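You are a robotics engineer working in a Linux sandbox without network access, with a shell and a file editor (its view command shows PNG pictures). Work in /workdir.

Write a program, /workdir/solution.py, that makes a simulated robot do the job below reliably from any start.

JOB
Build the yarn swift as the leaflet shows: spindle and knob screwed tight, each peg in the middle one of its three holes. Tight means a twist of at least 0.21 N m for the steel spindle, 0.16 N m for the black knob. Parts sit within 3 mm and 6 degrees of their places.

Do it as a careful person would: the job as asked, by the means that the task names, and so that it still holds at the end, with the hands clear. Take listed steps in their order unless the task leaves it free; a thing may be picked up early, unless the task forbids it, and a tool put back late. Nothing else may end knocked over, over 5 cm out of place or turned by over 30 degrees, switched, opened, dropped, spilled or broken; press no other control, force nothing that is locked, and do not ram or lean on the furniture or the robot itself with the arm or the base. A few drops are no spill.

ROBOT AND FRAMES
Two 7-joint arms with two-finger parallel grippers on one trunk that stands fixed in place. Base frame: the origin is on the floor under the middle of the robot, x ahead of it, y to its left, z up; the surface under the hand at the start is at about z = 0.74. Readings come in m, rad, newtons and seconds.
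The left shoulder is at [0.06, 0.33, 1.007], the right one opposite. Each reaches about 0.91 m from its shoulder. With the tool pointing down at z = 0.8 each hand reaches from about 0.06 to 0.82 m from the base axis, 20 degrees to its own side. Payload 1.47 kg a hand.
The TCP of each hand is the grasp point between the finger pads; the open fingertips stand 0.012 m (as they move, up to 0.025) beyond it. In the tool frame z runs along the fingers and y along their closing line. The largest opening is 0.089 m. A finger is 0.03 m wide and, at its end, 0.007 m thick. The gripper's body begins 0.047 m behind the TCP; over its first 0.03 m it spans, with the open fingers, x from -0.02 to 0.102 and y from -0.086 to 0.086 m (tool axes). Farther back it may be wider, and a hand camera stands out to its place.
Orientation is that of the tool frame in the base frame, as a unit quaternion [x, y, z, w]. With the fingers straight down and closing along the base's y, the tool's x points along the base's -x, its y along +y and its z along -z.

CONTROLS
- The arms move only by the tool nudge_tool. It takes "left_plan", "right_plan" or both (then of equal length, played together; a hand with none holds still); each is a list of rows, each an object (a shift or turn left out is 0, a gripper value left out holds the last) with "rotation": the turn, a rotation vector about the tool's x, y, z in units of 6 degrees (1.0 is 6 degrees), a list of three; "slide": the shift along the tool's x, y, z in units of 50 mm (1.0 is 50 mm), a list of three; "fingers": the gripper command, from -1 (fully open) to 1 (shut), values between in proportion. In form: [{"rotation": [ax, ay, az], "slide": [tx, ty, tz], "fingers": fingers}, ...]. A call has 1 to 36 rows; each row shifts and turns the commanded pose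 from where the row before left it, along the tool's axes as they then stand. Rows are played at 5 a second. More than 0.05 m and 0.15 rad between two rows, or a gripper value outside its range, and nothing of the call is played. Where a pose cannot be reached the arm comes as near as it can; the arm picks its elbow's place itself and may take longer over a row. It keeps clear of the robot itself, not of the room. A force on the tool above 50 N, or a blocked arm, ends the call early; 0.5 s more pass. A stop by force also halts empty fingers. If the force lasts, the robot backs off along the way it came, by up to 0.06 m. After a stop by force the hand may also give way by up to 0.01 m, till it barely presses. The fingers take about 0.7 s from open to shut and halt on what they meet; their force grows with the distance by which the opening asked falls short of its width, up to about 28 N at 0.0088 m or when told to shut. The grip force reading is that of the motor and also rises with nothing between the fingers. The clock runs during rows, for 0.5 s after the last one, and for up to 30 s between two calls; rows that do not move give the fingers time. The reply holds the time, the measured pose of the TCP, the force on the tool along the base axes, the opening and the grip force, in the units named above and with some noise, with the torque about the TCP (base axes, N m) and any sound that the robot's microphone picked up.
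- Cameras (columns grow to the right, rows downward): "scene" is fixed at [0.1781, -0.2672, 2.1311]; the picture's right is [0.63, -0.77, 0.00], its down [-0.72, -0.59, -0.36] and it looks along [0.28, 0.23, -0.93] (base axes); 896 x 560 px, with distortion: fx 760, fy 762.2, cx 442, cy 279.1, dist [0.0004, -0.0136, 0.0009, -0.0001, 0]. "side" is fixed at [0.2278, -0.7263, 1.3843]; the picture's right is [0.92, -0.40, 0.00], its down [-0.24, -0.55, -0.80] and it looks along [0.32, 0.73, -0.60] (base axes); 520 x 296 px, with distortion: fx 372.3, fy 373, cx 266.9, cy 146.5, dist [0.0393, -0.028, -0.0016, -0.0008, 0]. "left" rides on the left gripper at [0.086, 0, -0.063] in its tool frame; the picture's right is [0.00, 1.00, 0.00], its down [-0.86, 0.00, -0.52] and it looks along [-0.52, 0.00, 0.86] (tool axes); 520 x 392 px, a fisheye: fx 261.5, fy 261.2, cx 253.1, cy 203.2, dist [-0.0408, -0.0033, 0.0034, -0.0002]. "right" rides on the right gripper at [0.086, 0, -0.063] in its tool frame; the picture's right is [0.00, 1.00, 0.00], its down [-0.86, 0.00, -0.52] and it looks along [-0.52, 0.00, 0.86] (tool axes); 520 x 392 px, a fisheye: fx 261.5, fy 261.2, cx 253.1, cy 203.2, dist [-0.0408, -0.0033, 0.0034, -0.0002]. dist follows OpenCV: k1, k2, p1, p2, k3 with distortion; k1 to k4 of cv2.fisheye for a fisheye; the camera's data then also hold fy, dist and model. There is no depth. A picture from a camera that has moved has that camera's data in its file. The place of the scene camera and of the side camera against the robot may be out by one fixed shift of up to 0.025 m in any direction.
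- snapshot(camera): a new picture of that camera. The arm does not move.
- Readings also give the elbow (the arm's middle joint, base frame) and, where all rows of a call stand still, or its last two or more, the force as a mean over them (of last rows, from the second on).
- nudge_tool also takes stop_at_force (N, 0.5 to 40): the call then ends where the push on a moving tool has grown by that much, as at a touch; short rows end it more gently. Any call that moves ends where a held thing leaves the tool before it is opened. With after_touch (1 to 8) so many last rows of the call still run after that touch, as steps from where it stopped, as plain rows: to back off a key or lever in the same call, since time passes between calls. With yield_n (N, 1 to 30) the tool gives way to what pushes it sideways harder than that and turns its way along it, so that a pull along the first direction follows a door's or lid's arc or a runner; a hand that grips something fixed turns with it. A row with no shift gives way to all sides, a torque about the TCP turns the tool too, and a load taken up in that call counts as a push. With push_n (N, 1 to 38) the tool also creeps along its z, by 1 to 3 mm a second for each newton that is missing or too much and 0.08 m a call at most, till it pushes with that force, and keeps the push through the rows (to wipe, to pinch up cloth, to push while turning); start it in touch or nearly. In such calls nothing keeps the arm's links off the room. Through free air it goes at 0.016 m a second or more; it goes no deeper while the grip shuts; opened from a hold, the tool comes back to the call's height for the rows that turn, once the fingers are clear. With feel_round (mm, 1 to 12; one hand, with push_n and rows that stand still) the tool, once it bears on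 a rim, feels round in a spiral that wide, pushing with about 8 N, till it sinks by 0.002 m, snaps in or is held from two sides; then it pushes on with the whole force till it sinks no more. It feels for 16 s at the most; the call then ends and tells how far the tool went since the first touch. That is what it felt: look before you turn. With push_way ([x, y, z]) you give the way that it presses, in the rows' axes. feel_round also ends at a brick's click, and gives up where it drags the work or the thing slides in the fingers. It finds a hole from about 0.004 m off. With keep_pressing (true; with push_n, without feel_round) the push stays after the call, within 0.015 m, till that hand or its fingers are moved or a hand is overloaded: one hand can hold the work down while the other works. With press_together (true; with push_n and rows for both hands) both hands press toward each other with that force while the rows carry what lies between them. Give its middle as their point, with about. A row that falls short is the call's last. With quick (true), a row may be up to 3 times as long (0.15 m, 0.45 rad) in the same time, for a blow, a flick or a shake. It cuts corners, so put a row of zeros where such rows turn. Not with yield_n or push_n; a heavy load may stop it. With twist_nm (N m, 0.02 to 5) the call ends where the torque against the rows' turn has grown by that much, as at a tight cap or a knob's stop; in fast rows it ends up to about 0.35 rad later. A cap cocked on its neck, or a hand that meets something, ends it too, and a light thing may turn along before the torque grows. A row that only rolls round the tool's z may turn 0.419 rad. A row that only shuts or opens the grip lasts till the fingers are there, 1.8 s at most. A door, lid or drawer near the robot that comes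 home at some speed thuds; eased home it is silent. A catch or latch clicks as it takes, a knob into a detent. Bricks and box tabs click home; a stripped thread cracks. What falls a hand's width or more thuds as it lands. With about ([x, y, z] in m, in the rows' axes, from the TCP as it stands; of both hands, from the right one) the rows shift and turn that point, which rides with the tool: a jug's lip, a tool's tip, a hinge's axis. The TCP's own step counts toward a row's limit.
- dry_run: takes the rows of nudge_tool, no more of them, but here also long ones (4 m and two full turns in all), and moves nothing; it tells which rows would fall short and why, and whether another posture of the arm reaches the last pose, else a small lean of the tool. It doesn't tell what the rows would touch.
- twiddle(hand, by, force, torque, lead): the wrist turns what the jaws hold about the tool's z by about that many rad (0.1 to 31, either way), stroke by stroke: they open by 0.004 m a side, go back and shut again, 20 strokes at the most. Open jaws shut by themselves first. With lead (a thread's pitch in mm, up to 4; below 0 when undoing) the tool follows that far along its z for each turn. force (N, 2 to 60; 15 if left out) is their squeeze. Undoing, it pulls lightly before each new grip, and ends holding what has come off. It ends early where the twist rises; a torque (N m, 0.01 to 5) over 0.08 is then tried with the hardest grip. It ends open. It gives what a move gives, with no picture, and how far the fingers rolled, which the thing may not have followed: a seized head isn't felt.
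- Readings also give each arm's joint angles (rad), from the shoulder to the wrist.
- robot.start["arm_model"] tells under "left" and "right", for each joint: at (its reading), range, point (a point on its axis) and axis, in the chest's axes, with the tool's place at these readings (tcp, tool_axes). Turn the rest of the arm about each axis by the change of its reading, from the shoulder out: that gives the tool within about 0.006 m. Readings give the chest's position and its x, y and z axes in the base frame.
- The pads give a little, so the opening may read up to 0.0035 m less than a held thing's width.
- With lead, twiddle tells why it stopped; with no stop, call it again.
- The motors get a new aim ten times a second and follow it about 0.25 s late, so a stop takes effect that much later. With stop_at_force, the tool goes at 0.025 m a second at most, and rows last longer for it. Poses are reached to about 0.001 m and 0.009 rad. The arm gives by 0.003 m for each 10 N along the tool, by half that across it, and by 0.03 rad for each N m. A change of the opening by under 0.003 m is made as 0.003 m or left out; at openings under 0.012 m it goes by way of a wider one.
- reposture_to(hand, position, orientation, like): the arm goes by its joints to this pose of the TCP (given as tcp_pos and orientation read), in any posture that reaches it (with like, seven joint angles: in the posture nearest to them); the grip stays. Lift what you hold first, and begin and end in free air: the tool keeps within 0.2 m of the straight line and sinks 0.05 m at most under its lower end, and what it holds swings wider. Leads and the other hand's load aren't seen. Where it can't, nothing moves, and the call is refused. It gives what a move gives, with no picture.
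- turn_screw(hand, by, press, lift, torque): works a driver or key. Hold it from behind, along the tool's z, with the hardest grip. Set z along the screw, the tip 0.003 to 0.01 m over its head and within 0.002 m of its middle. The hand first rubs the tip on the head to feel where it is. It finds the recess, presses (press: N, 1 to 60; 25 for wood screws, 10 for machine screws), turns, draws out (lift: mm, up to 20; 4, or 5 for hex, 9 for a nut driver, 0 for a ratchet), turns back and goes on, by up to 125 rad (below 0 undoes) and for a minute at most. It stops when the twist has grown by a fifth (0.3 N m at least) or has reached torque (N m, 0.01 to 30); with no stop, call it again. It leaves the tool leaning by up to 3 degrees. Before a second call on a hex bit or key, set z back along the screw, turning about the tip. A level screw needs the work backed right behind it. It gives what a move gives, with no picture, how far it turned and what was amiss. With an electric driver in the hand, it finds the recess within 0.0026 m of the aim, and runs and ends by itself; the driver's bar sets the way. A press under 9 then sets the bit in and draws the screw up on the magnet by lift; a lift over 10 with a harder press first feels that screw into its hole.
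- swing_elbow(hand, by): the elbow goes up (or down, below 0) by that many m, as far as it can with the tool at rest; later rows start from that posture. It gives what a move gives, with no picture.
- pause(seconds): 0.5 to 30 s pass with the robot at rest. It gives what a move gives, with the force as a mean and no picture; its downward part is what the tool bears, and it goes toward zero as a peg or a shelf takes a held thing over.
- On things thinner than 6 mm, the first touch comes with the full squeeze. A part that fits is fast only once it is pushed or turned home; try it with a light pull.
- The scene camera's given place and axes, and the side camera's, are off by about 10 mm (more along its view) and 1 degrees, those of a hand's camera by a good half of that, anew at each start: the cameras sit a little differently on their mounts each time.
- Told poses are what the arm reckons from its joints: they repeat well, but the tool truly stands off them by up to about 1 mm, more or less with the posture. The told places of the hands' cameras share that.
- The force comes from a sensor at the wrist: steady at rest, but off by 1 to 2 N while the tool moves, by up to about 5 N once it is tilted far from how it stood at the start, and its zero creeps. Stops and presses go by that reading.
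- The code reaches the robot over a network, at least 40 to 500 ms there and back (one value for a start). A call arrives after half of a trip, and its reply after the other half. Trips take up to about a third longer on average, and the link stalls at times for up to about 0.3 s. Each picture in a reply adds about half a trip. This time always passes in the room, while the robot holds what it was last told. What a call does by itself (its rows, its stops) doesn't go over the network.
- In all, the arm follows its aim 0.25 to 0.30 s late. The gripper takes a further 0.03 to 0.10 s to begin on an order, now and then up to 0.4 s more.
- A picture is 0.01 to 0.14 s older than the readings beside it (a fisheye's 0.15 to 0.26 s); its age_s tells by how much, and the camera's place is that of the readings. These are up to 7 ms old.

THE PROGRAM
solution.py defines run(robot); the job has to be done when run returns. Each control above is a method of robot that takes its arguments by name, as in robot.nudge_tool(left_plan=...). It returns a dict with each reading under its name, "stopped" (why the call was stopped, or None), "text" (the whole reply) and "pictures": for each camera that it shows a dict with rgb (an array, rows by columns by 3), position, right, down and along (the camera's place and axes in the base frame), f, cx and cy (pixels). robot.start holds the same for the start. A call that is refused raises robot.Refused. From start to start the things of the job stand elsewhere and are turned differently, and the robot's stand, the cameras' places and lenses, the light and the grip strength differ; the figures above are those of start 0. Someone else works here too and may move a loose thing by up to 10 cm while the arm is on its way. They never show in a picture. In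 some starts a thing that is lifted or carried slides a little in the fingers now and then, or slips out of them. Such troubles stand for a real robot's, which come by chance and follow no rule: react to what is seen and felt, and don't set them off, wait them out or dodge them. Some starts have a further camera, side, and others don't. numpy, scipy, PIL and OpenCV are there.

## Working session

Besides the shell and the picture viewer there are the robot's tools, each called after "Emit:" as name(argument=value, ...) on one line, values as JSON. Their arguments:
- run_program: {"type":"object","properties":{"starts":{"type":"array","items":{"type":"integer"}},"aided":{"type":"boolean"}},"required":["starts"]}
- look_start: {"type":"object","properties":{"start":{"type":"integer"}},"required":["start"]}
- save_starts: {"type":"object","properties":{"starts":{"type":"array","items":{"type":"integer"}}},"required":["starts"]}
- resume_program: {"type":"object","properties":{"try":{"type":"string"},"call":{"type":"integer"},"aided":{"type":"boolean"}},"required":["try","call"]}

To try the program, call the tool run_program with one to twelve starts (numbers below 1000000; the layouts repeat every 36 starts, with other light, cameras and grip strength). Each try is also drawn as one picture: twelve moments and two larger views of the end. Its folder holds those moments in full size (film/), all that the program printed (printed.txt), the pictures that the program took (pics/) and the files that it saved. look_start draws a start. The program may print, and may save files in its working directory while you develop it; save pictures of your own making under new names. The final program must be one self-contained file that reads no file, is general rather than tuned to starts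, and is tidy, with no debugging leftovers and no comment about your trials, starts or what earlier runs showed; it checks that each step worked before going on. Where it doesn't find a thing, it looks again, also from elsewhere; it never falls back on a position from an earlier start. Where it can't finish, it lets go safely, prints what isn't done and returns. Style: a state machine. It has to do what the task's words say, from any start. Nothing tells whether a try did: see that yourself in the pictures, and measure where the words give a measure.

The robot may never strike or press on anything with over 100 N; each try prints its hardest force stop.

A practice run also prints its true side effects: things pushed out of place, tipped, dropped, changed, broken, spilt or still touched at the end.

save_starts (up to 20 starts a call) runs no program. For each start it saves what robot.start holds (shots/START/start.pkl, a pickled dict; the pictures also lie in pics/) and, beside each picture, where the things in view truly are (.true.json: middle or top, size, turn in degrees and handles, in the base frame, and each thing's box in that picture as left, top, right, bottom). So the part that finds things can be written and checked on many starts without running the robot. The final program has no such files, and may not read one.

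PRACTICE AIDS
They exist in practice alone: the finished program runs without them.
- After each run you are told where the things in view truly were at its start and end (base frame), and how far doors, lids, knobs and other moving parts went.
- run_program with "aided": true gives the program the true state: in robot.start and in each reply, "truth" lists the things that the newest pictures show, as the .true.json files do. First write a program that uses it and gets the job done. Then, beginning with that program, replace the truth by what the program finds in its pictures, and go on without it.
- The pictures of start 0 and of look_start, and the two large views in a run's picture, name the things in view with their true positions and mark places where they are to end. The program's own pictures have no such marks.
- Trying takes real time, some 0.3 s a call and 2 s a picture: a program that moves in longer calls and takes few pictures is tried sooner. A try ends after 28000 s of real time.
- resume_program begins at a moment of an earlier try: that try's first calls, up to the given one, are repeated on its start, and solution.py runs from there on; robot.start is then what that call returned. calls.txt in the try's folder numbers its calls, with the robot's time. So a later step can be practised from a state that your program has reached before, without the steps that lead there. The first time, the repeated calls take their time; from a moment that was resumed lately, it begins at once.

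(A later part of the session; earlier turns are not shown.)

```bash
cd /workdir; cat src/c_arms.py src/d_plan.py
```

```text
# ---------------------------------------------------------------------------------------------
# The arms
# ---------------------------------------------------------------------------------------------

ROW_SHIFT, ROW_TURN, ROW_ROLL = 0.05, 0.14, 0.41
STILL = {"slide": [0.0, 0.0, 0.0]}


class Mishap(Exception):
    """A step did not go as planned."""


def attitude_of(tool):
    """The tool's heading, and the rotation vector that swings it away from pointing straight down."""
    swing = unit(np.cross(-UP, tool[:3, 2])) * np.arccos(np.clip(-tool[2, 2], -1, 1))
    return bearing(-(turn(*-swing) @ tool)[:3, 0]), swing


class Arm:
    """One arm's kinematics. Its twist is the last joint's share of the tool's heading."""

    def __init__(self, start, hand):
        model = start["arm_model"][hand]
        chest = pose(np.array(start["chest axes"]).T, start["chest position"])
        self.side = SIDE[hand]
        self.zero, self.limits = np.array(model["at"]), np.array(model["range"])
        self.pivots = apply(chest, model["point"])
        self.axes = unit(np.array(model["axis"]) @ chest[:3, :3].T)
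        self.home = chest @ pose(np.array(model["tool_axes"]).T, model["tcp"])

    def azimuth(self, place):
        return bearing(place - self.pivots[0])

    def twist(self, tool):
        return wrap(attitude_of(tool)[0] - self.azimuth(tool[:3, 3]) - np.pi)

    def upright(self, place, twist=0.0):
        """The pose at this place that points straight down."""
        return moved(pointing_down(self.azimuth(place) + np.pi + twist), place)

    def strain(self, tool):
        """A cost for how awkward the pose is."""
        tilt = np.pi - lean(tool)
        if tilt > 95 * DEG or self.side * tool[1, 3] < -0.22 or (twist := abs(self.twist(tool))) > 155 * DEG:
            return np.inf
        wrist = norm((apply(tool, [0, 0, -0.25]) - self.pivots[0])[:2])
        return (twist / (100 * DEG)) ** 4 + (tilt / (45 * DEG)) ** 2 + 2 * wrist + 40 * max(wrist - 0.66, 0)

    def span(self, tool):
        """Points on the way from the shoulder to the wrist, seen from above."""
        return np.linspace(self.pivots[0], apply(tool, [0, 0, -0.25]), 24)[:, :2]

    def forward(self, angles):
        """The tool's pose, and each joint's pivot and axis."""
        chain, pivots, axes = np.eye(4), [], []
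        for pivot, axis, angle in zip(self.pivots, self.axes, angles - self.zero):
            pivots.append(apply(chain, pivot))
            axes.append(chain[:3, :3] @ axis)
            step = turn(*axis * angle)
            step[:3, 3] = pivot - step[:3, :3] @ pivot
            chain = chain @ step
        return chain @ self.home, np.array(pivots), np.array(axes)

    def solve(self, goal):
        """Joint angles with the elbow up that reach the pose with room to spare, or None."""
        angles = np.array([-self.side * self.azimuth(goal[:3, 3]), 0.3, 0, 1.6, 0, 1.2, self.side * self.twist(goal)])
        low, high = self.limits[:, 0] + [0.1, 0.1, 0.1, 0.4, 0.1, 0.1, 0.2], self.limits[:, 1] - 0.2
        for _ in range(30):
            tool, pivots, axes = self.forward(angles)
            error = np.r_[(goal - tool)[:3, 3], 0.3 * cv2.Rodrigues(goal[:3, :3] @ tool[:3, :3].T)[0].ravel()]
            if norm(error) < 1 * MM:
                return angles
            slopes = np.vstack([np.cross(axes, tool[:3, 3] - pivots).T, 0.3 * axes.T])
            step = slopes.T @ np.linalg.solve(slopes @ slopes.T + 4e-4 * np.eye(6), error)
            angles = np.clip(angles + step * min(1, 0.4 / np.abs(step).max()), low, high)
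        return None

    def reaches(self, *poses):
        return all(np.isfinite(self.strain(tool)) and self.solve(tool) is not None for tool in poses)


def straight(start, goal, step):
    """Poses on the straight way to the goal, a row apart."""
    way, rotation = (goal - start)[:3, 3], rotation_between(start, goal)
    count = int(max(norm(way) / step, norm(rotation) / ROW_TURN)) + 1
    return [moved(start @ turn(*rotation * k / count), way * k / count) for k in range(1, count + 1)]


def arc(start, centre, angle, step=ROW_TURN):
    """Poses that turn about the upright line through centre, a row apart."""
    count = int(abs(angle) / step) + 1
    return [turned_about(start, centre, angle * k / count) for k in range(1, count + 1)]


def fingers_row(opening):
    return {"fingers": float(np.clip(1 - 2 * opening / WIDEST, -1, 1))}


class Rig:
    """The robot's controls in terms of poses, and its latest readings."""

    def __init__(self, robot):
        self.robot, self.readings = robot, robot.start
        self.arms = {hand: Arm(robot.start, hand) for hand in HANDS}
        self.mounts = {hand: told_mount(robot.start["pictures"][hand], self.pose(hand)) for hand in HANDS}

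    def pose(self, hand):
        return pose(Rotation.from_quat(self.readings[f"{hand}_orientation"]).as_matrix(), self.readings[f"{hand}_tcp_pos"])

    def opening(self, hand):
        return self.readings[f"{hand}_gripper_width"]

    def force(self, hand):
        return np.array(self.readings[f"{hand}_contact_force"])

    def torque(self, hand, centre):
        """The torque on the tool about the upright line through centre."""
        return self.readings[f"{hand}_moment"][2] + np.cross(self.pose(hand)[:3, 3] - centre, self.force(hand))[2]

    def has_drifted(self, hand):
        """Whether the arm's posture is far from the usual one for its pose."""
        usual = self.arms[hand].solve(self.pose(hand))
        return usual is not None and np.abs(usual - self.readings[f"{hand}_joint angles"]).max() > 0.8

    def gripper(self, hand):
        return Body("gripper", gripper(self.opening(hand)), self.pose(hand))

    def call(self, control, **arguments):
        """Runs a control. True if it stopped at the force or torque that was asked for."""
        try:
            self.readings = getattr(self.robot, control)(**arguments)
        except self.robot.Refused as refusal:
            raise Mishap(f"{control} was refused: {refusal}") from refusal
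        stopped = self.readings["stopped"]
        if stopped and "asked" not in stopped:
            raise Mishap(stopped)
        return bool(stopped)

    def play(self, hand, rows, **options):
        return any(self.call("nudge_tool", **{f"{hand}_plan": rows[first:first + 36]}, **options)
                   for first in range(0, len(rows), 36))

    def rows(self, hand, path):
        return [{"slide": ((inverse(a) @ b)[:3, 3] / ROW_SHIFT).tolist(),
                 "rotation": (rotation_between(a, b) / (6 * DEG)).tolist()}
                for a, b in zip([self.pose(hand)] + path, path)]

    def move(self, hand, goal, step=0.03, rest=0, **options):
        """Goes straight to the goal and rests there for so many rows."""
        return self.play(hand, self.rows(hand, straight(self.pose(hand), goal, step)) + [STILL] * rest, **options)

    def shift_both(self, places, step, **options):
        """Shifts both hands together, each to its place."""
        ways = {hand: places[hand] - self.pose(hand)[:3, 3] for hand in HANDS}
        shares = np.linspace(0, 1, int(max(map(norm, ways.values())) / step) + 2)[1:]
        return self.call("nudge_tool", **options, **{
            f"{hand}_plan": self.rows(hand, [moved(self.pose(hand), share * way) for share in shares]) + [STILL] * 2
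            for hand, way in ways.items()})

    def is_at(self, hand, goal, distance, angle):
        now = self.pose(hand)
        return norm((goal - now)[:3, 3]) < distance and norm(rotation_between(now, goal)) < angle

    def move_exactly(self, hand, goal):
        for _ in range(3):
            self.move(hand, goal, 0.02, rest=2)
            if self.is_at(hand, goal, 0.45 * MM, 0.4 * DEG):
                break

    def reposture(self, hand, goal):
        angles = self.arms[hand].solve(goal)
        if angles is None:
            raise Mishap(f"the {hand} arm cannot reach its goal")
        self.call("reposture_to", hand=hand, position=goal[:3, 3].tolist(), like=angles.tolist(),
                  orientation=Rotation.from_matrix(goal[:3, :3]).as_quat().tolist())

    def set_fingers(self, hand, opening):
        self.play(hand, [fingers_row(opening)])

    def roll_rows(self, angle):
        count = int(abs(angle) / ROW_ROLL) + 1
        return [{"rotation": [0.0, 0.0, float(angle / count / (6 * DEG))]}] * count

    def look(self, hand, covers=()):
        """A view from a hand that has come to rest. covers: what else is in the picture and to be left out."""
        picture = self.robot.snapshot(camera=hand)["pictures"][hand]
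        return View(picture, hand, self.mounts[hand], [*map(self.gripper, HANDS), *covers])


# ---------------------------------------------------------------------------------------------
# Ways to hold the parts
# ---------------------------------------------------------------------------------------------

ARMS, FEET = ("beech arm", "walnut arm"), ("beech foot", "walnut foot")
BARS = ARMS + FEET


@dataclass(eq=False)
class Grip:
    """The tool's pose in a part's frame. mounts: whether the part can be fitted while held so."""
    tool: np.ndarray
    width: float
    cost: float
    mounts: bool


def pinch(width, point, tilt=0, aside=0, depth=0, frame=np.eye(4), cost=0.0, mounts=False):
    """A grip (mm, degrees) with a point of the part depth behind the fingertips and aside from their middle."""
    tool = frame @ moved(pointing_down(0, tilt * DEG), np.array(point) * MM)
    return Grip(tool @ shift(-aside * MM, 0, depth * MM - fingertip(width * MM)), width * MM, cost, mounts)


def bar_grips(shape, places, tilts, rolls=(0,)):
    """Grips across a bar's +x half. places: distances from its middle, below zero with the camera outside, and costs."""
    grips = []
    for (place, cost), tilt, roll in itertools.product(places, tilts, rolls):
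        width, height = np.ptp(shape.corners, axis=0)[[2, 1] if roll % 180 else [1, 2]] / MM
        low = 2.5 + 15 * abs(np.sin(tilt * DEG)) - height / 2
        frame = shift(*shape.middle) @ turn(z=np.pi * (place < 0)) @ turn(x=roll * DEG)
        grips.append(pinch(width, (place, 0, low), tilt, frame=frame, cost=cost + abs(tilt) / 40, mounts=roll == 0))
    return grips


def drum_grips(width, height, mounts):
    """Grips across a round part from all slants, firm ones and ones that keep clear of the table."""
    return [pinch(width, (0, 0, height), tilt, aside, depth, mounts=mounts,
                  cost=0.5 + abs(np.sin(tilt * DEG)) + abs(aside) / 15 + (6 - depth) / 4)
            for tilt in range(-180, 180, 12) for aside in (-9, 0, 9) for depth in (0.5, 2.5, 6)]


GRIPS = {kind: bar_grips(SHAPES[kind], ((42, 0), (-42, 0.8), (70, 2.5), (-70, 3.3)), (0, 15, -15, 30), (0, 90, -90, 180))
         for kind in BARS}
GRIPS.update({
    "spacer": [pinch(27, (0, 0, 12), mounts=True)] + drum_grips(27, 16, True),
    "ring": [pinch(26.5, (0, 0, 1.5), mounts=True)] + drum_grips(26.5, 4.5, True),
    "knob": [pinch(30, (0, 0, 6), mounts=True)] + drum_grips(30, 13, False),
    "spindle": [pinch(8, (0, 0, 75), mounts=True), pinch(8, (0, 0, 84), cost=1.5, mounts=True),
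                *(pinch(29.5, (0, 0, 29), side * tilt, 0, 6, cost=abs(tilt - 90) / 40)
                  for side in (-1, 1) for tilt in (70, 90, 110)),
                *(pinch(16, (0, 0, radius), 0, aside, frame=shift(z=29 * MM) @ turn(x=np.pi / 2), cost=radius / 4 + abs(aside) / 12)
                  for radius in (7, 9) for aside in (-8, 0, 8)),
                *(pinch(8, (0, 0, place), side * 98, 0, depth, cost=1 + abs(place - 35) / 30)
                  for side in (-1, 1) for place, depth in ((3, 10), (58, 6), (68, 5), (80, 4), (95, 3)))],
    "peg": [pinch(14, (0, 0, 35), mounts=True), pinch(14, (0, 0, 44), cost=2.0, mounts=True),
            *(pinch(14, (0, 0, place), side * 90, 0, 4, cost=place / 30) for side in (-1, 1) for place in (20, 50))],
})
FOOT_HOLDS = bar_grips(SHAPES["beech foot"], ((84, 0),), (-25, -33, -41, -50)) + \
    bar_grips(SHAPES["beech foot"], ((-84, 0.3),), (20, 33))
ARM_HOLDS = bar_grips(SHAPES["beech arm"], ((147, 0),), (0, -15, -30)) + \
    bar_grips(SHAPES["beech arm"], ((-147, 0.3),), (0, 15, 30))
COLLAR_HOLDS = [pinch(29.5, (0, 0, 28), -40, -8, 1.5), pinch(29.5, (0, 0, 28), -33, -8, 1.5, cost=0.5)]


@lru_cache(maxsize=None)
def symmetries(kind, step=15):
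    """The turns, in a part's frame, that leave it looking the same."""
    if kind in BARS:
        return [np.eye(4), turn(z=np.pi)]
    middle = SHAPES[kind].middle
    flips = [np.eye(4), shift(*middle) @ turn(y=np.pi) @ shift(*-middle)][:2 if kind in ("spacer", "ring") else 1]
    return [flip @ turn(z=angle * DEG) for flip in flips for angle in range(0, 360, step)]


# ---------------------------------------------------------------------------------------------
# Planning
# ---------------------------------------------------------------------------------------------

HOVER = 55 * MM
STANDOFF = 65 * MM


class Relief:
    """A height map of what stands on the table. The hands come to everything from straight above."""

    ORIGIN, SIZE = np.array([-0.1, -0.8]), np.array([650, 800])
    CROWDING = ((0, 8.0), (1, 4.0), (2, 2.0), (3, 1.0), (5, 0.3), (7, 0.0))

    def __init__(self, points):
        heights = np.full(self.SIZE, TABLE, np.float32)
        np.maximum.at(heights, self.cells(points), points[:, 2])
        self.maps = {0: cv2.morphologyEx(heights, cv2.MORPH_CLOSE, np.ones((5, 5)))}

    def cells(self, points):
        cells = np.clip(np.rint((points[..., :2] - self.ORIGIN) / CELL).astype(int), 0, self.SIZE - 1)
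        return cells[..., 0], cells[..., 1]

    def widened(self, margin):
        if margin not in self.maps:
            self.maps[margin] = cv2.dilate(self.maps[0], cv2.getStructuringElement(cv2.MORPH_ELLIPSE, (2 * margin + 1,) * 2))
        return self.maps[margin]

    def rise(self, points, margin=12):
        """How far the points must rise to be over everything within margin cells of them."""
        return (self.widened(margin)[self.cells(points)] - points[:, 2]).max()

    def crowding(self, tool, opening):
        """A cost for how close the gripper comes to things beside it; infinity if it touches."""
        skin = gripper(opening).skin
        points = apply(tool, skin)
        points[:, 2] -= 4 * MM * ramp(fingertip(opening) - skin[:, 2], 0.01, 0.04)
        cells, crowding = self.cells(points), np.inf
        for margin, cost in self.CROWDING:
            if (self.widened(margin)[cells] > points[:, 2] - 0.5 * MM).any():
                break
            crowding = cost
        return crowding

    def distances(self):
        """How far each cell is from the nearest thing."""
        return cv2.distanceTransform((self.maps[0] < TABLE + 2 * MM).astype(np.uint8), cv2.DIST_L2, 5) * CELL


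@dataclass
class Stance:
    """A hand at a part that is turned by variant, and how wide the hand opens there."""
    cost: float
    hand: str
    grip: Grip
    variant: np.ndarray
    opening: float

    def tool(self, part_pose):
        return part_pose @ self.variant @ self.grip.tool


@dataclass
class Transfer:
    """How a part is taken and set down. With a meeting it changes hands there, in the receiver's stance."""
    cost: float
    take: Stance
    give: Stance
    meeting: np.ndarray = None
    receiver: Stance = None


def cheapest(options):
    return min((option for option in options if option), key=lambda option: option.cost, default=None)


@lru_cache(maxsize=None)
def shared_grips(kind, first, second):
    """The turns of the second grip at which a hand can take the part over from one with the first."""
    def gap(relative, openings, backs):
        points = apply(relative, gripper(openings[1]).skin)
        return min(gripper(openings[0]).distance(points + back).min() for back in backs)

    variants, ways = [], (0, 0.5 * STANDOFF, STANDOFF)
    for variant in symmetries(kind, 45):
        relative = inverse(first.tool) @ variant @ second.tool
        if (gap(relative, (first.width, second.width + 0.024), [-way * relative[:3, 2] for way in ways]) > 5 * MM
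                and gap(relative, (first.width + 0.016, second.width), [way * UP for way in ways]) > 5 * MM):
            variants.append(variant)
    return variants


class Planner:
    """Chooses stances among the things on the table. The targets are about to be gripped."""

    def __init__(self, arms, obstacles, targets=()):
        self.arms = arms
        self.bare = Relief(obstacles)
        self.full = Relief(np.vstack([obstacles] + [body.skin() for body in targets])) if targets else self.bare

    def stance(self, hand, grip, part_pose, variants, taking=True, rise=HOVER, sequel=lambda tool: [], penalty=lambda tool: 0):
        """The best stance with this grip, or None. sequel: the poses that the hand goes on to; penalty: a further cost."""
        arm, relief, best = self.arms[hand], self.full if taking else self.bare, None
        tools = [part_pose @ variant @ grip.tool for variant in variants]
        strains = [max(arm.strain(each) + penalty(each) for each in [tool, *sequel(tool)]) for tool in tools]
        for k in np.argsort(strains):
            limit, later = best.cost if best else np.inf, sequel(tools[k])
            if strains[k] >= limit:
                break
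            shut = max(self.bare.crowding(tool, grip.width) for tool in [tools[k], *later])
            if strains[k] + shut >= limit:
                continue
            crowding, opening = min((relief.crowding(tools[k], grip.width + play) + abs(play - 0.022) * 10, grip.width + play)
                                    for play in (0.030, 0.022, 0.016, 0.012, 0.008))
            cost = strains[k] + max(shut, crowding)
            if cost < limit and arm.reaches(tools[k], moved(tools[k], rise * UP), *later[-1:]):
                best = Stance(cost, hand, grip, variants[k], opening)
        return best

    def hold(self, hands, grips, part_pose, variants, **options):
        """The best stance of any of the hands with any of the grips, or None."""
        stances = [self.stance(hand, grip, part_pose, variants, **options) for hand in hands for grip in grips]
        return min(filter(None, stances), key=lambda stance: stance.cost + stance.grip.cost, default=None)

    def carry(self, body, grips, goal, variants, hands=HANDS, **options):
        """The best way to take the part to the goal in one hand, or None."""
        best = None
        for grip, hand in itertools.product(sorted(grips, key=lambda grip: grip.cost), hands):
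            if best and grip.cost + 2.0 >= best.cost:
                break
            take = self.stance(hand, grip, body.pose, symmetries(body.kind))
            if give := take and self.stance(hand, grip, goal, variants, False, **options):
                best = cheapest([best, Transfer(grip.cost + take.cost + give.cost, take, give)])
        return best

    def hand_over(self, body, grips, goal, variants, hands=HANDS, **options):
        """The best way to take the part in one hand and bring it to the goal in the other, or None."""
        takes = [self.stance(OTHER[hand], grip, body.pose, symmetries(body.kind)) for hand in hands for grip in GRIPS[body.kind]]
        gives = [self.stance(hand, grip, goal, variants, False, **options) for hand in hands for grip in grips]
        pairs = [Transfer(take.cost + take.grip.cost + give.cost + give.grip.cost, take, give)
                 for take, give in itertools.product(filter(None, takes), filter(None, gives)) if take.hand != give.hand]
        for pair in sorted(pairs, key=lambda pair: pair.cost):
            for variant, meeting in self.meetings(body, pair):
                pair.meeting, pair.receiver = meeting, Stance(0.0, pair.give.hand, pair.give.grip, variant, pair.give.grip.width + 0.024)
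                return pair
        return None

    def meetings(self, body, pair):
        """Poses in the air at which both hands can hold the part, with the turn of the receiver's grip.

        Crossed closing lines come first, since each pair of pads then squares the part for the other.
        """
        giver, receiver, options = self.arms[pair.take.hand], self.arms[pair.give.hand], []
        first = pair.take.grip.tool
        for variant in shared_grips(body.kind, pair.take.grip, pair.give.grip):
            second = variant @ pair.give.grip.tool
            across, down = unit((first - second)[:3, 2]), (first + second)[:3, 2]
            downs = [unit(down)] if norm(down) > 0.3 else [unit(np.cross(across, side * first[:3, 1])) for side in (-1, 1)]
            for down, heading, x, y in itertools.product(downs, (60, 90, 120), (0.42, 0.52), (-0.1, 0.0, 0.1)):
                upright = pose(np.array([across, np.cross(across, down), -down]))
                meeting = shift(x, y, TABLE + 0.15) @ turn(z=-giver.side * heading * DEG) @ upright @ shift(*-body.shape.middle)
                strain = giver.strain(meeting @ first) + receiver.strain(meeting @ second)
                options.append((strain + abs(y) + 5 * abs(first[:3, 1] @ second[:3, 1]), variant, meeting))
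        for cost, variant, meeting in sorted(options, key=lambda option: option[0]):
            tools = [meeting @ first, meeting @ variant @ pair.give.grip.tool]
            if np.isfinite(cost):
                points = np.vstack([body.at(meeting).skin()] + [apply(tool, gripper(0.06).skin) for tool in tools])
                lift = (max(self.bare.rise(points), TABLE + 0.04 - points[:, 2].min()) + 0.025) * UP
                if all(arm.reaches(moved(tool, lift), moved(tool, lift) @ shift(z=-STANDOFF))
                       for arm, tool in zip((giver, receiver), tools)):
                    yield variant, moved(meeting, lift)

    def free_spots(self, body, attitude, area, site, keep_out, for_both):
        """Poses in which the part can lie on a clear spot away from the site, the best first."""
        distances, spots = self.bare.distances(), []
        places = np.mgrid[area[0, 0]:area[1, 0]:0.015, area[0, 1]:area[1, 1]:0.015, TABLE:TABLE + 0.5].reshape(3, -1).T
        near, far = np.sort([norm((places - arm.pivots[0])[:, :2]) for arm in self.arms.values()], 0)
        costs = norm(places - body.middle) + 4 * np.maximum((far if for_both else near) - 0.62, 0) + 4 * np.maximum(0.3 - near, 0)
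        for angle in np.arange(0, 360, 15) * DEG:
            lying = turn(z=angle) @ resting(body.kind, attitude)
            skin = apply(lying, body.shape.skin)[:, :2]
            points = places[:, None, :2] + np.unique(np.rint(skin / 0.012), axis=0) * 0.012
            room = np.minimum(distances[self.bare.cells(points)], norm(points - site[:2]) - keep_out + 0.03).min(1)
            inside = ((points > area[0]) & (points < area[1])).all((1, 2))
            merit = np.where(inside & (room > 0.025), costs + 8 * np.maximum(0.05 - room, 0), np.inf)
            spots.append((merit.min(), moved(lying, places[merit.argmin()])))
        spots.sort(key=lambda spot: spot[0])
        turns = symmetries(body.kind, 90) if len(body.shape.drums) and abs(attitude[2, 2]) < 0.99 else [np.eye(4)]
        return [spot @ each for merit, spot in spots if np.isfinite(merit) and merit < spots[0][0] + 0.12 for each in turns]

    def viewpoint(self, place, hands, points, avoid):
        """A hand and a pose for it that looks at the place from a heading unlike those to avoid.

        The points ride on the tool and stay clear of everything.
        """
        options = []
        for hand, heading, tilt in itertools.product(hands, np.arange(0, 360, 20) * DEG, np.array([-15, 0, 15]) * DEG):
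            tool = pointing_down(heading, tilt)
            tool = moved(tool, place + [0, 0, 0.01] - apply(tool, [-0.03, 0, 0.13]))
            tool = moved(tool, max(self.bare.rise(apply(tool, points)) + 0.03, 0) * UP)
            alike = sum(abs(wrap(heading - other)) < 70 * DEG for other in avoid)
            options.append((self.arms[hand].strain(tool) + 3 * alike + 10 * tool[2, 3], hand, tool))
        for _, hand, tool in sorted(options, key=lambda option: option[0]):
            if self.arms[hand].reaches(tool):
                return hand, tool
        raise Mishap("no hand can look at that place")

    def route(self, hand, start, goal, points, floor):
        """Poses a row apart that take the points, which ride on the tool, over everything on the way."""
        arm = self.arms[hand]
        ends = [np.r_[tool[:3, 3], arm.twist(tool), attitude_of(tool)[1]] for tool in (start, goal)]
        change = ends[1] - ends[0]
        turning = abs(change[3] + arm.azimuth(goal[:3, 3]) - arm.azimuth(start[:3, 3]))
        count = int(max(norm(change[:3]) / 0.035, np.hypot(turning, norm(change[4:])) / 0.125)) + 1
        tools = [moved(turn(*v[4:]) @ pose(arm.upright(v[:3], v[3])[:3, :3]), v[:3]) for v in np.linspace(*ends, count + 1)]
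        heights = []
        for tool in tools:
            placed = apply(tool, points)
            heights.append(tool[2, 3] + max(self.bare.rise(placed) + 0.015, floor - placed[:, 2].min(), 0))
        heights = np.minimum(np.maximum.accumulate(heights), np.maximum.accumulate(heights[::-1])[::-1])
        heights = cv2.dilate(heights, np.ones(3)).ravel()
        corners = [start] + [moved(tool, (height - tool[2, 3]) * UP) for tool, height in zip(tools, heights)] + [goal]
        return [step for a, b in zip(corners, corners[1:]) if not np.allclose(a, b, atol=0.3 * MM)
                for step in straight(a, b, 0.045)]
```

```bash
cd /workdir; cat src/e_scene.py
```

```text
# ---------------------------------------------------------------------------------------------
# The job and the table
# ---------------------------------------------------------------------------------------------

@dataclass(frozen=True)
class Step:
    """One part of the leaflet.

    home: the height of its underside when it is fitted; entry: that height where it first meets what
    takes it; drive: how much of the way is screwed or pressed; on: the part that takes it; along: the
    bar from which its angle is taken; torque: the twist at which it is tight.
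    """
    name: str
    kind: str
    home: float
    entry: float
    on: str = None
    along: str = "beech foot"
    angle: float = 0.0
    radius: float = 0.0
    drive: float = 0.0
    torque: float = 0.0


STEPS = [
    Step("beech foot", "beech foot", 0.0, 0.0),
    Step("walnut foot", "walnut foot", 0.0, 26 * MM, "beech foot", angle=90 * DEG),
    Step("spindle", "spindle", 5 * MM, 26 * MM, "walnut foot", drive=7 * MM, torque=0.21),
    Step("spacer", "spacer", 42 * MM, 113 * MM, "spindle"),
    Step("lower ring", "ring", 68 * MM, 113 * MM, "spindle"),
    Step("beech arm", "beech arm", 76 * MM, 113 * MM, "spindle", angle=45 * DEG),
    Step("walnut arm", "walnut arm", 76 * MM, 104 * MM, "spindle", "beech arm", 90 * DEG),
    Step("upper ring", "ring", 94 * MM, 113 * MM, "spindle"),
    Step("knob", "knob", 103 * MM, 113 * MM, "spindle", drive=8 * MM, torque=0.16),
    *(Step(f"peg {k + 1}", "peg", 79 * MM, 94 * MM, BARS[k % 2], BARS[k % 2], k // 2 * np.pi, PEG_RADIUS, 15 * MM)
      for k in range(4)),
]
STEP = {step.name: step for step in STEPS}
FEET_ROOM, ARMS_ROOM = 0.125, 0.19
SEARCH_ORDER = (*BARS, "block", "peg", "leaflet", "spacer", "ring", "knob", "spindle")


class Swift:
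    """The swift as far as it is built: its centre, each bar's yaw, and how far each part is from home."""

    def __init__(self, centre, yaw):
        self.centre, self.yaws, self.fitted, self.tight = centre, {"beech foot": yaw}, {}, set()
        self.lost = False

    def pending(self):
        return [step for step in STEPS if step not in self.fitted]

    def seat(self, step):
        yaw = self.yaws.get(step.kind, self.yaws.get(step.along, 0.0) + step.angle)
        return shift(*self.centre) @ turn(z=yaw) @ shift(step.radius, 0, step.home)

    def add(self, step, gap=0.0):
        if step.kind in BARS:
            self.yaws[step.kind] = bearing(self.seat(step)[:3, 0])
        self.fitted[step] = gap

    def bodies(self):
        return {step.name: part(step.kind, moved(self.seat(step), gap * UP)) for step, gap in self.fitted.items()}

    def spin(self, kinds, angle):
        for kind in set(kinds) & set(self.yaws):
            self.yaws[kind] += angle

    def likeliest_spin(self, kinds, views):
        """The turn of these bars at which the views show most of their wood."""
        angles, bodies = np.arange(-90, 90, 2) * DEG, self.bodies()
        covers = [bodies[kind] for kind in ARMS if kind in bodies and kind not in kinds]
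        merit = -np.abs(angles)
        for body, view in itertools.product([bodies[kind] for kind in kinds], views):
            skin = body.skin()
            top = skin[skin[:, 2] > skin[:, 2].max() - MM][::2]
            points = np.array([apply(turned_about(np.eye(4), self.centre, angle), top) for angle in angles])
            pixels = view.pixels(points)
            wood = sample(view.materials[body.shape.material] * view.open, pixels) * view.shows(pixels)
            for cover in covers:
                wood *= np.isinf(cover.cast(view.eye, unit(points - view.eye).reshape(-1, 3))).reshape(wood.shape)
            merit += wood.sum(1)
        return angles[merit.argmax()]

    def fit_cross(self, kinds, views, others):
        """The best fit of the arms or of the feet, which may have spun since they were seen."""
        def attempt(angle):
            first, *riders = [bodies[kind].at(turned_about(bodies[kind].pose, self.centre, angle)) for kind in kinds]
            return fit(first, views, others + [bodies[name] for name in bodies if name not in kinds], LYING, riders=riders)

        bodies = self.bodies()
        match = attempt(0.0)
        return match if match.share > 0.7 else max(match, attempt(self.likeliest_spin(kinds, views)), key=lambda m: m.share)

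    def locate(self, views, others):
        """Refits the swift to the views. True if they bear it out."""
        before, matches = (self.centre, dict(self.yaws)), []
        for kinds in filter(None, ([kind for kind in cross if STEP[kind] in self.fitted] for cross in (ARMS, FEET))):
            matches.append(match := self.fit_cross(kinds, views, others))
            note("cross", kinds[0], match.share, match.count, match.shown)  #DEV
            if match.share > 0.3 and match.count >= 12:
                self.spin(kinds, wrap(bearing(match.body.pose[:3, 0]) - self.yaws[kinds[0]]))
            if good := list(filter(None, matches)):
                self.centre = np.r_[np.average([m.body.place[:2] for m in good], 0, [m.count for m in good]), TABLE]
        if not any(matches) or any(match.refuted for match in matches):
            self.centre, self.yaws = before
            return False
        for kind in (kind for kind in BARS if STEP[kind] in self.fitted):
            bodies = self.bodies()
            if match := fit(bodies[kind], views, others + list(bodies.values()), (1, 1, 0, 0, 0, 1.5), reaches=(5, 3, 3)):
                self.yaws[kind] = bearing(match.body.pose[:3, 0])
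        return True

    def search(self, views, others):
        """Looks for the swift around its last place; True if it is found."""
        close, before = nearest(views, self.centre, 4), self.centre
        if self.locate(close, others):
            return True
        top = STEP["beech arm" if STEP["beech arm"] in self.fitted else "beech foot"]
        for guess in candidates(top.kind, np.eye(4), views, others, around(before, 0.32), TABLE + top.home, 4):
            self.centre = guess[:3, 3] - top.home * UP
            if self.locate(nearest(views, self.centre, 4), others):
                return True
        self.centre = before
        return False

    def recover(self, views, others):
        """Finds the lost swift again, if need be without the bar that was fitted last."""
        self.lost = not self.search(views, others)
        last = list(self.fitted)[-1]
        if self.lost and last.kind in BARS:
            gap = self.fitted.pop(last)
            if self.fitted and not self.search(views, others):
                self.fitted[last] = gap
            else:
                self.lost = False


class Scene:
    """All that is known to be on the table."""

    def __init__(self):
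        self.loose, self.socketed, self.fixtures = [], {}, {}
        self.clutter = np.zeros((0, 3))
        self.area = self.swift = None

    def around_swift(self):
        return self.loose + list(self.fixtures.values())

    def bodies(self, but=()):
        """Everything but the given loose parts and the fitted parts of the given names."""
        built = self.swift.bodies() if self.swift else {}
        return [body for body in self.around_swift() if body not in but] + [built[name] for name in built if name not in but]

    def move(self, body, new_pose):
        """Gives a thing a new pose; the pegs go with their block."""
        body.pose = new_pose
        for peg, socket in self.socketed.items():
            peg.pose = self.fixtures["block"].pose @ shift(*socket)

    def remove(self, body):
        """Forgets a loose part, or the block with the pegs in it."""
        if body.kind == "block":
            del self.fixtures["block"]
            for peg in list(self.socketed):
                self.remove(peg)
        else:
            self.loose.remove(body)
            self.socketed.pop(body, None)

    def avoid(self, body):
        """Keeps the place of this body free from now on."""
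        self.clutter = np.vstack([self.clutter, body.skin()])

    def missing(self, carried):
        """The kinds of thing whose place is not known, one entry for each."""
        wanted = Counter(["block", "leaflet"] + [step.kind for step in (self.swift.pending() if self.swift else STEPS)])
        wanted -= Counter(body.kind for body in self.around_swift() + carried)
        return ["swift"] * bool(self.swift and self.swift.lost) + sorted(wanted.elements(), key=SEARCH_ORDER.index)

    def take_stock(self, views, carried):
        """Brings the scene up to date with the views. Gives the kinds that are still missing."""
        if self.swift and self.swift.lost:
            self.swift.recover(views, self.around_swift())
        for body in [body for body in self.around_swift() if body.kind != "leaflet"]:
            if body in self.around_swift():
                self.verify(body, nearest(views, body.middle, 4, 0.45))
        for kind in self.missing(carried):
            if kind != "swift":
                self.find(kind, views)
        return self.missing(carried)

    def verify(self, body, views):
        """Refits a thing, or forgets it if it is gone."""
        match = fit(body, views, self.bodies(), STANDING if body in self.socketed else LYING, reaches=(5, 4, 3, 3))
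        if match.refuted:
            note("gone", body.kind, match.share, match.shown)  #DEV
            self.remove(body)
        elif match and body not in self.socketed:
            self.move(body, match.body.pose)

    def find(self, kind, views):
        """Searches for one missing thing and adds it to the scene."""
        known, block = self.bodies(), self.fixtures.get("block")
        if kind in ("block", "leaflet"):
            if found := (search_block if kind == "block" else search_leaflet)(views, known):
                self.fixtures[kind] = found
            return
        if kind == "peg" and block:
            sockets = [socket for socket in PEG_SOCKETS if socket not in self.socketed.values()]
            pegs = [part(kind, block.pose @ shift(*socket)) for socket in sockets]
            shares = [fit(peg, nearest(views, peg.middle, 5), known, STANDING, reaches=(4, 3)).share for peg in pegs]
            if max(shares, default=0) > 0.35:
                self.loose.append(pegs[np.argmax(shares)])
                self.socketed[self.loose[-1]] = sockets[np.argmax(shares)]
                return
        found = (kind == "spindle" and block and search_spindle_at(block, views, known)
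                 or search(kind, ATTITUDES[kind][:1], views, known)
                 or self.search_seats(kind, views, known)
                 or search(kind, ATTITUDES[kind][1:], views, known))
        note("find", kind, found and found.middle * 1000, found and np.degrees(lean(found.pose)))  #DEV
        if found:
            self.loose.append(found)

    def search_seats(self, kind, views, known):
        """A part that has come to rest at, or over, its seat in the swift, or None."""
        steps = [step for step in self.swift.pending()[:4] if step.kind == kind] if self.swift else []
        guesses = [part(kind, moved(self.swift.seat(step), height * UP))
                   for step in steps for height in {0.0, step.drive, step.entry - step.home}]
        return best_of([fit(guess, nearest(views, guess.middle, 4), known, (1, 1, 2, 2, 2, 3)) for guess in guesses], self.loose)

    def distance(self, body, place):
        """How near the part comes to the upright line through a place."""
        return norm((body.skin() - place)[:, :2]).min()

    def part_for(self, step):
        """The loose part to use for a step: one that lies out of its socket, else the nearest."""
        return min((body for body in self.loose if body.kind == step.kind),
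                   key=lambda body: (body in self.socketed, self.distance(body, self.swift.centre)))

    def seated(self, step):
        """A part that is taken for loose but lies at the step's seat, or None."""
        seat = part(step.kind, self.swift.seat(step))
        return next((body for body in self.loose if body.kind == step.kind and seat.distance(body.skin()).max() < 3 * MM), None)

    def in_the_way(self, swift, step):
        """The loose parts that must be moved before this step."""
        if STEPS.index(step) > STEPS.index(STEP["beech arm"]):
            return []
        room = ARMS_ROOM if step.kind == "beech arm" else FEET_ROOM
        seat = part("beech foot", swift.seat(STEPS[0]))
        return [body for body in self.loose if body.kind not in (step.kind, "peg") and
                (overlap(seat, body) > -0.03 if body.kind == "walnut foot" else self.distance(body, swift.centre) < room)]

    def lay_out(self, views):
        """Notes what else stands on the table, and chooses the site.

        The table is taken to reach as far as the parts lie, and on the left as far as anything stands.
        """
        self.clutter = search_clutter(views, self.bodies())
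        points = np.vstack([body.skin()[:, :2] for body in self.loose + [self.fixtures["block"]]])
        self.area = np.array([points.min(0) + [0.0, 0.015], points.max(0)])
        self.area[1, 1] = self.clutter[:, 1].max(initial=self.area[1, 1])
        self.swift = self.choose_site()
        note("site", self.swift.centre, np.degrees(self.swift.yaws["beech foot"]))  #DEV

    def choose_site(self):
        """The swift at a place that both hands reach well and that takes the least clearing."""
        foot = next(body for body in self.loose if body.kind == "beech foot")
        grid = np.mgrid[0.42:0.621:0.01, -0.16:0.161:0.01, TABLE:TABLE + 0.5].reshape(3, -1).T
        places = np.vstack([grid, foot.place])

        def distances(points):
            return cKDTree(points[:, :2]).query(places[:, :2])[0]

        costs = norm((places[:, :2] - [0.52, -0.02]) / [0.10, 0.13]) ** 2 + np.r_[np.ones(len(grid)), 0]
        costs[-1] += 100 * ((places[-1] < grid.min(0)) | (places[-1] > grid.max(0)))[:2].any()
        costs += 30 * np.maximum(self.area[0] + 0.1 - places[:, :2], 0).sum(1)
        for body in self.fixtures.values():
            costs += 100 * np.maximum((0.15 if body.kind == "block" else 0.24) - distances(body.skin()), 0)
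        rings = []
        for body in self.loose:
            away = distances(body.skin())
            if body.kind == "peg":
                costs += 100 * np.maximum(0.20 - away, 0) + 10 * np.maximum(0.23 - away, 0)
            elif body.kind == "ring":
                rings.append(away)
            elif not body.kind.endswith("foot"):
                room = ARMS_ROOM if body.kind in ("walnut arm", "knob") else FEET_ROOM
                costs += (away < room + 0.004) * (1.5 if body.kind in BARS else 1.0)
            elif body is not foot:
                costs[:-1] += 1.2 * (away[:-1] < 0.07)
        costs += (np.sort(rings, 0) < np.array([[FEET_ROOM], [ARMS_ROOM]]) + 0.004).sum(0)
        if costs.argmin() == len(grid):
            return Swift(foot.place.copy(), bearing(foot.pose[:3, 0]))
        sites = [Swift(places[costs.argmin()], yaw * DEG) for yaw in (70, 160, 55, 145, 85, 175, 40, 130, 100, 10, 25, 115)]
        return min(sites, key=lambda swift: len(self.in_the_way(swift, STEPS[0])))
```

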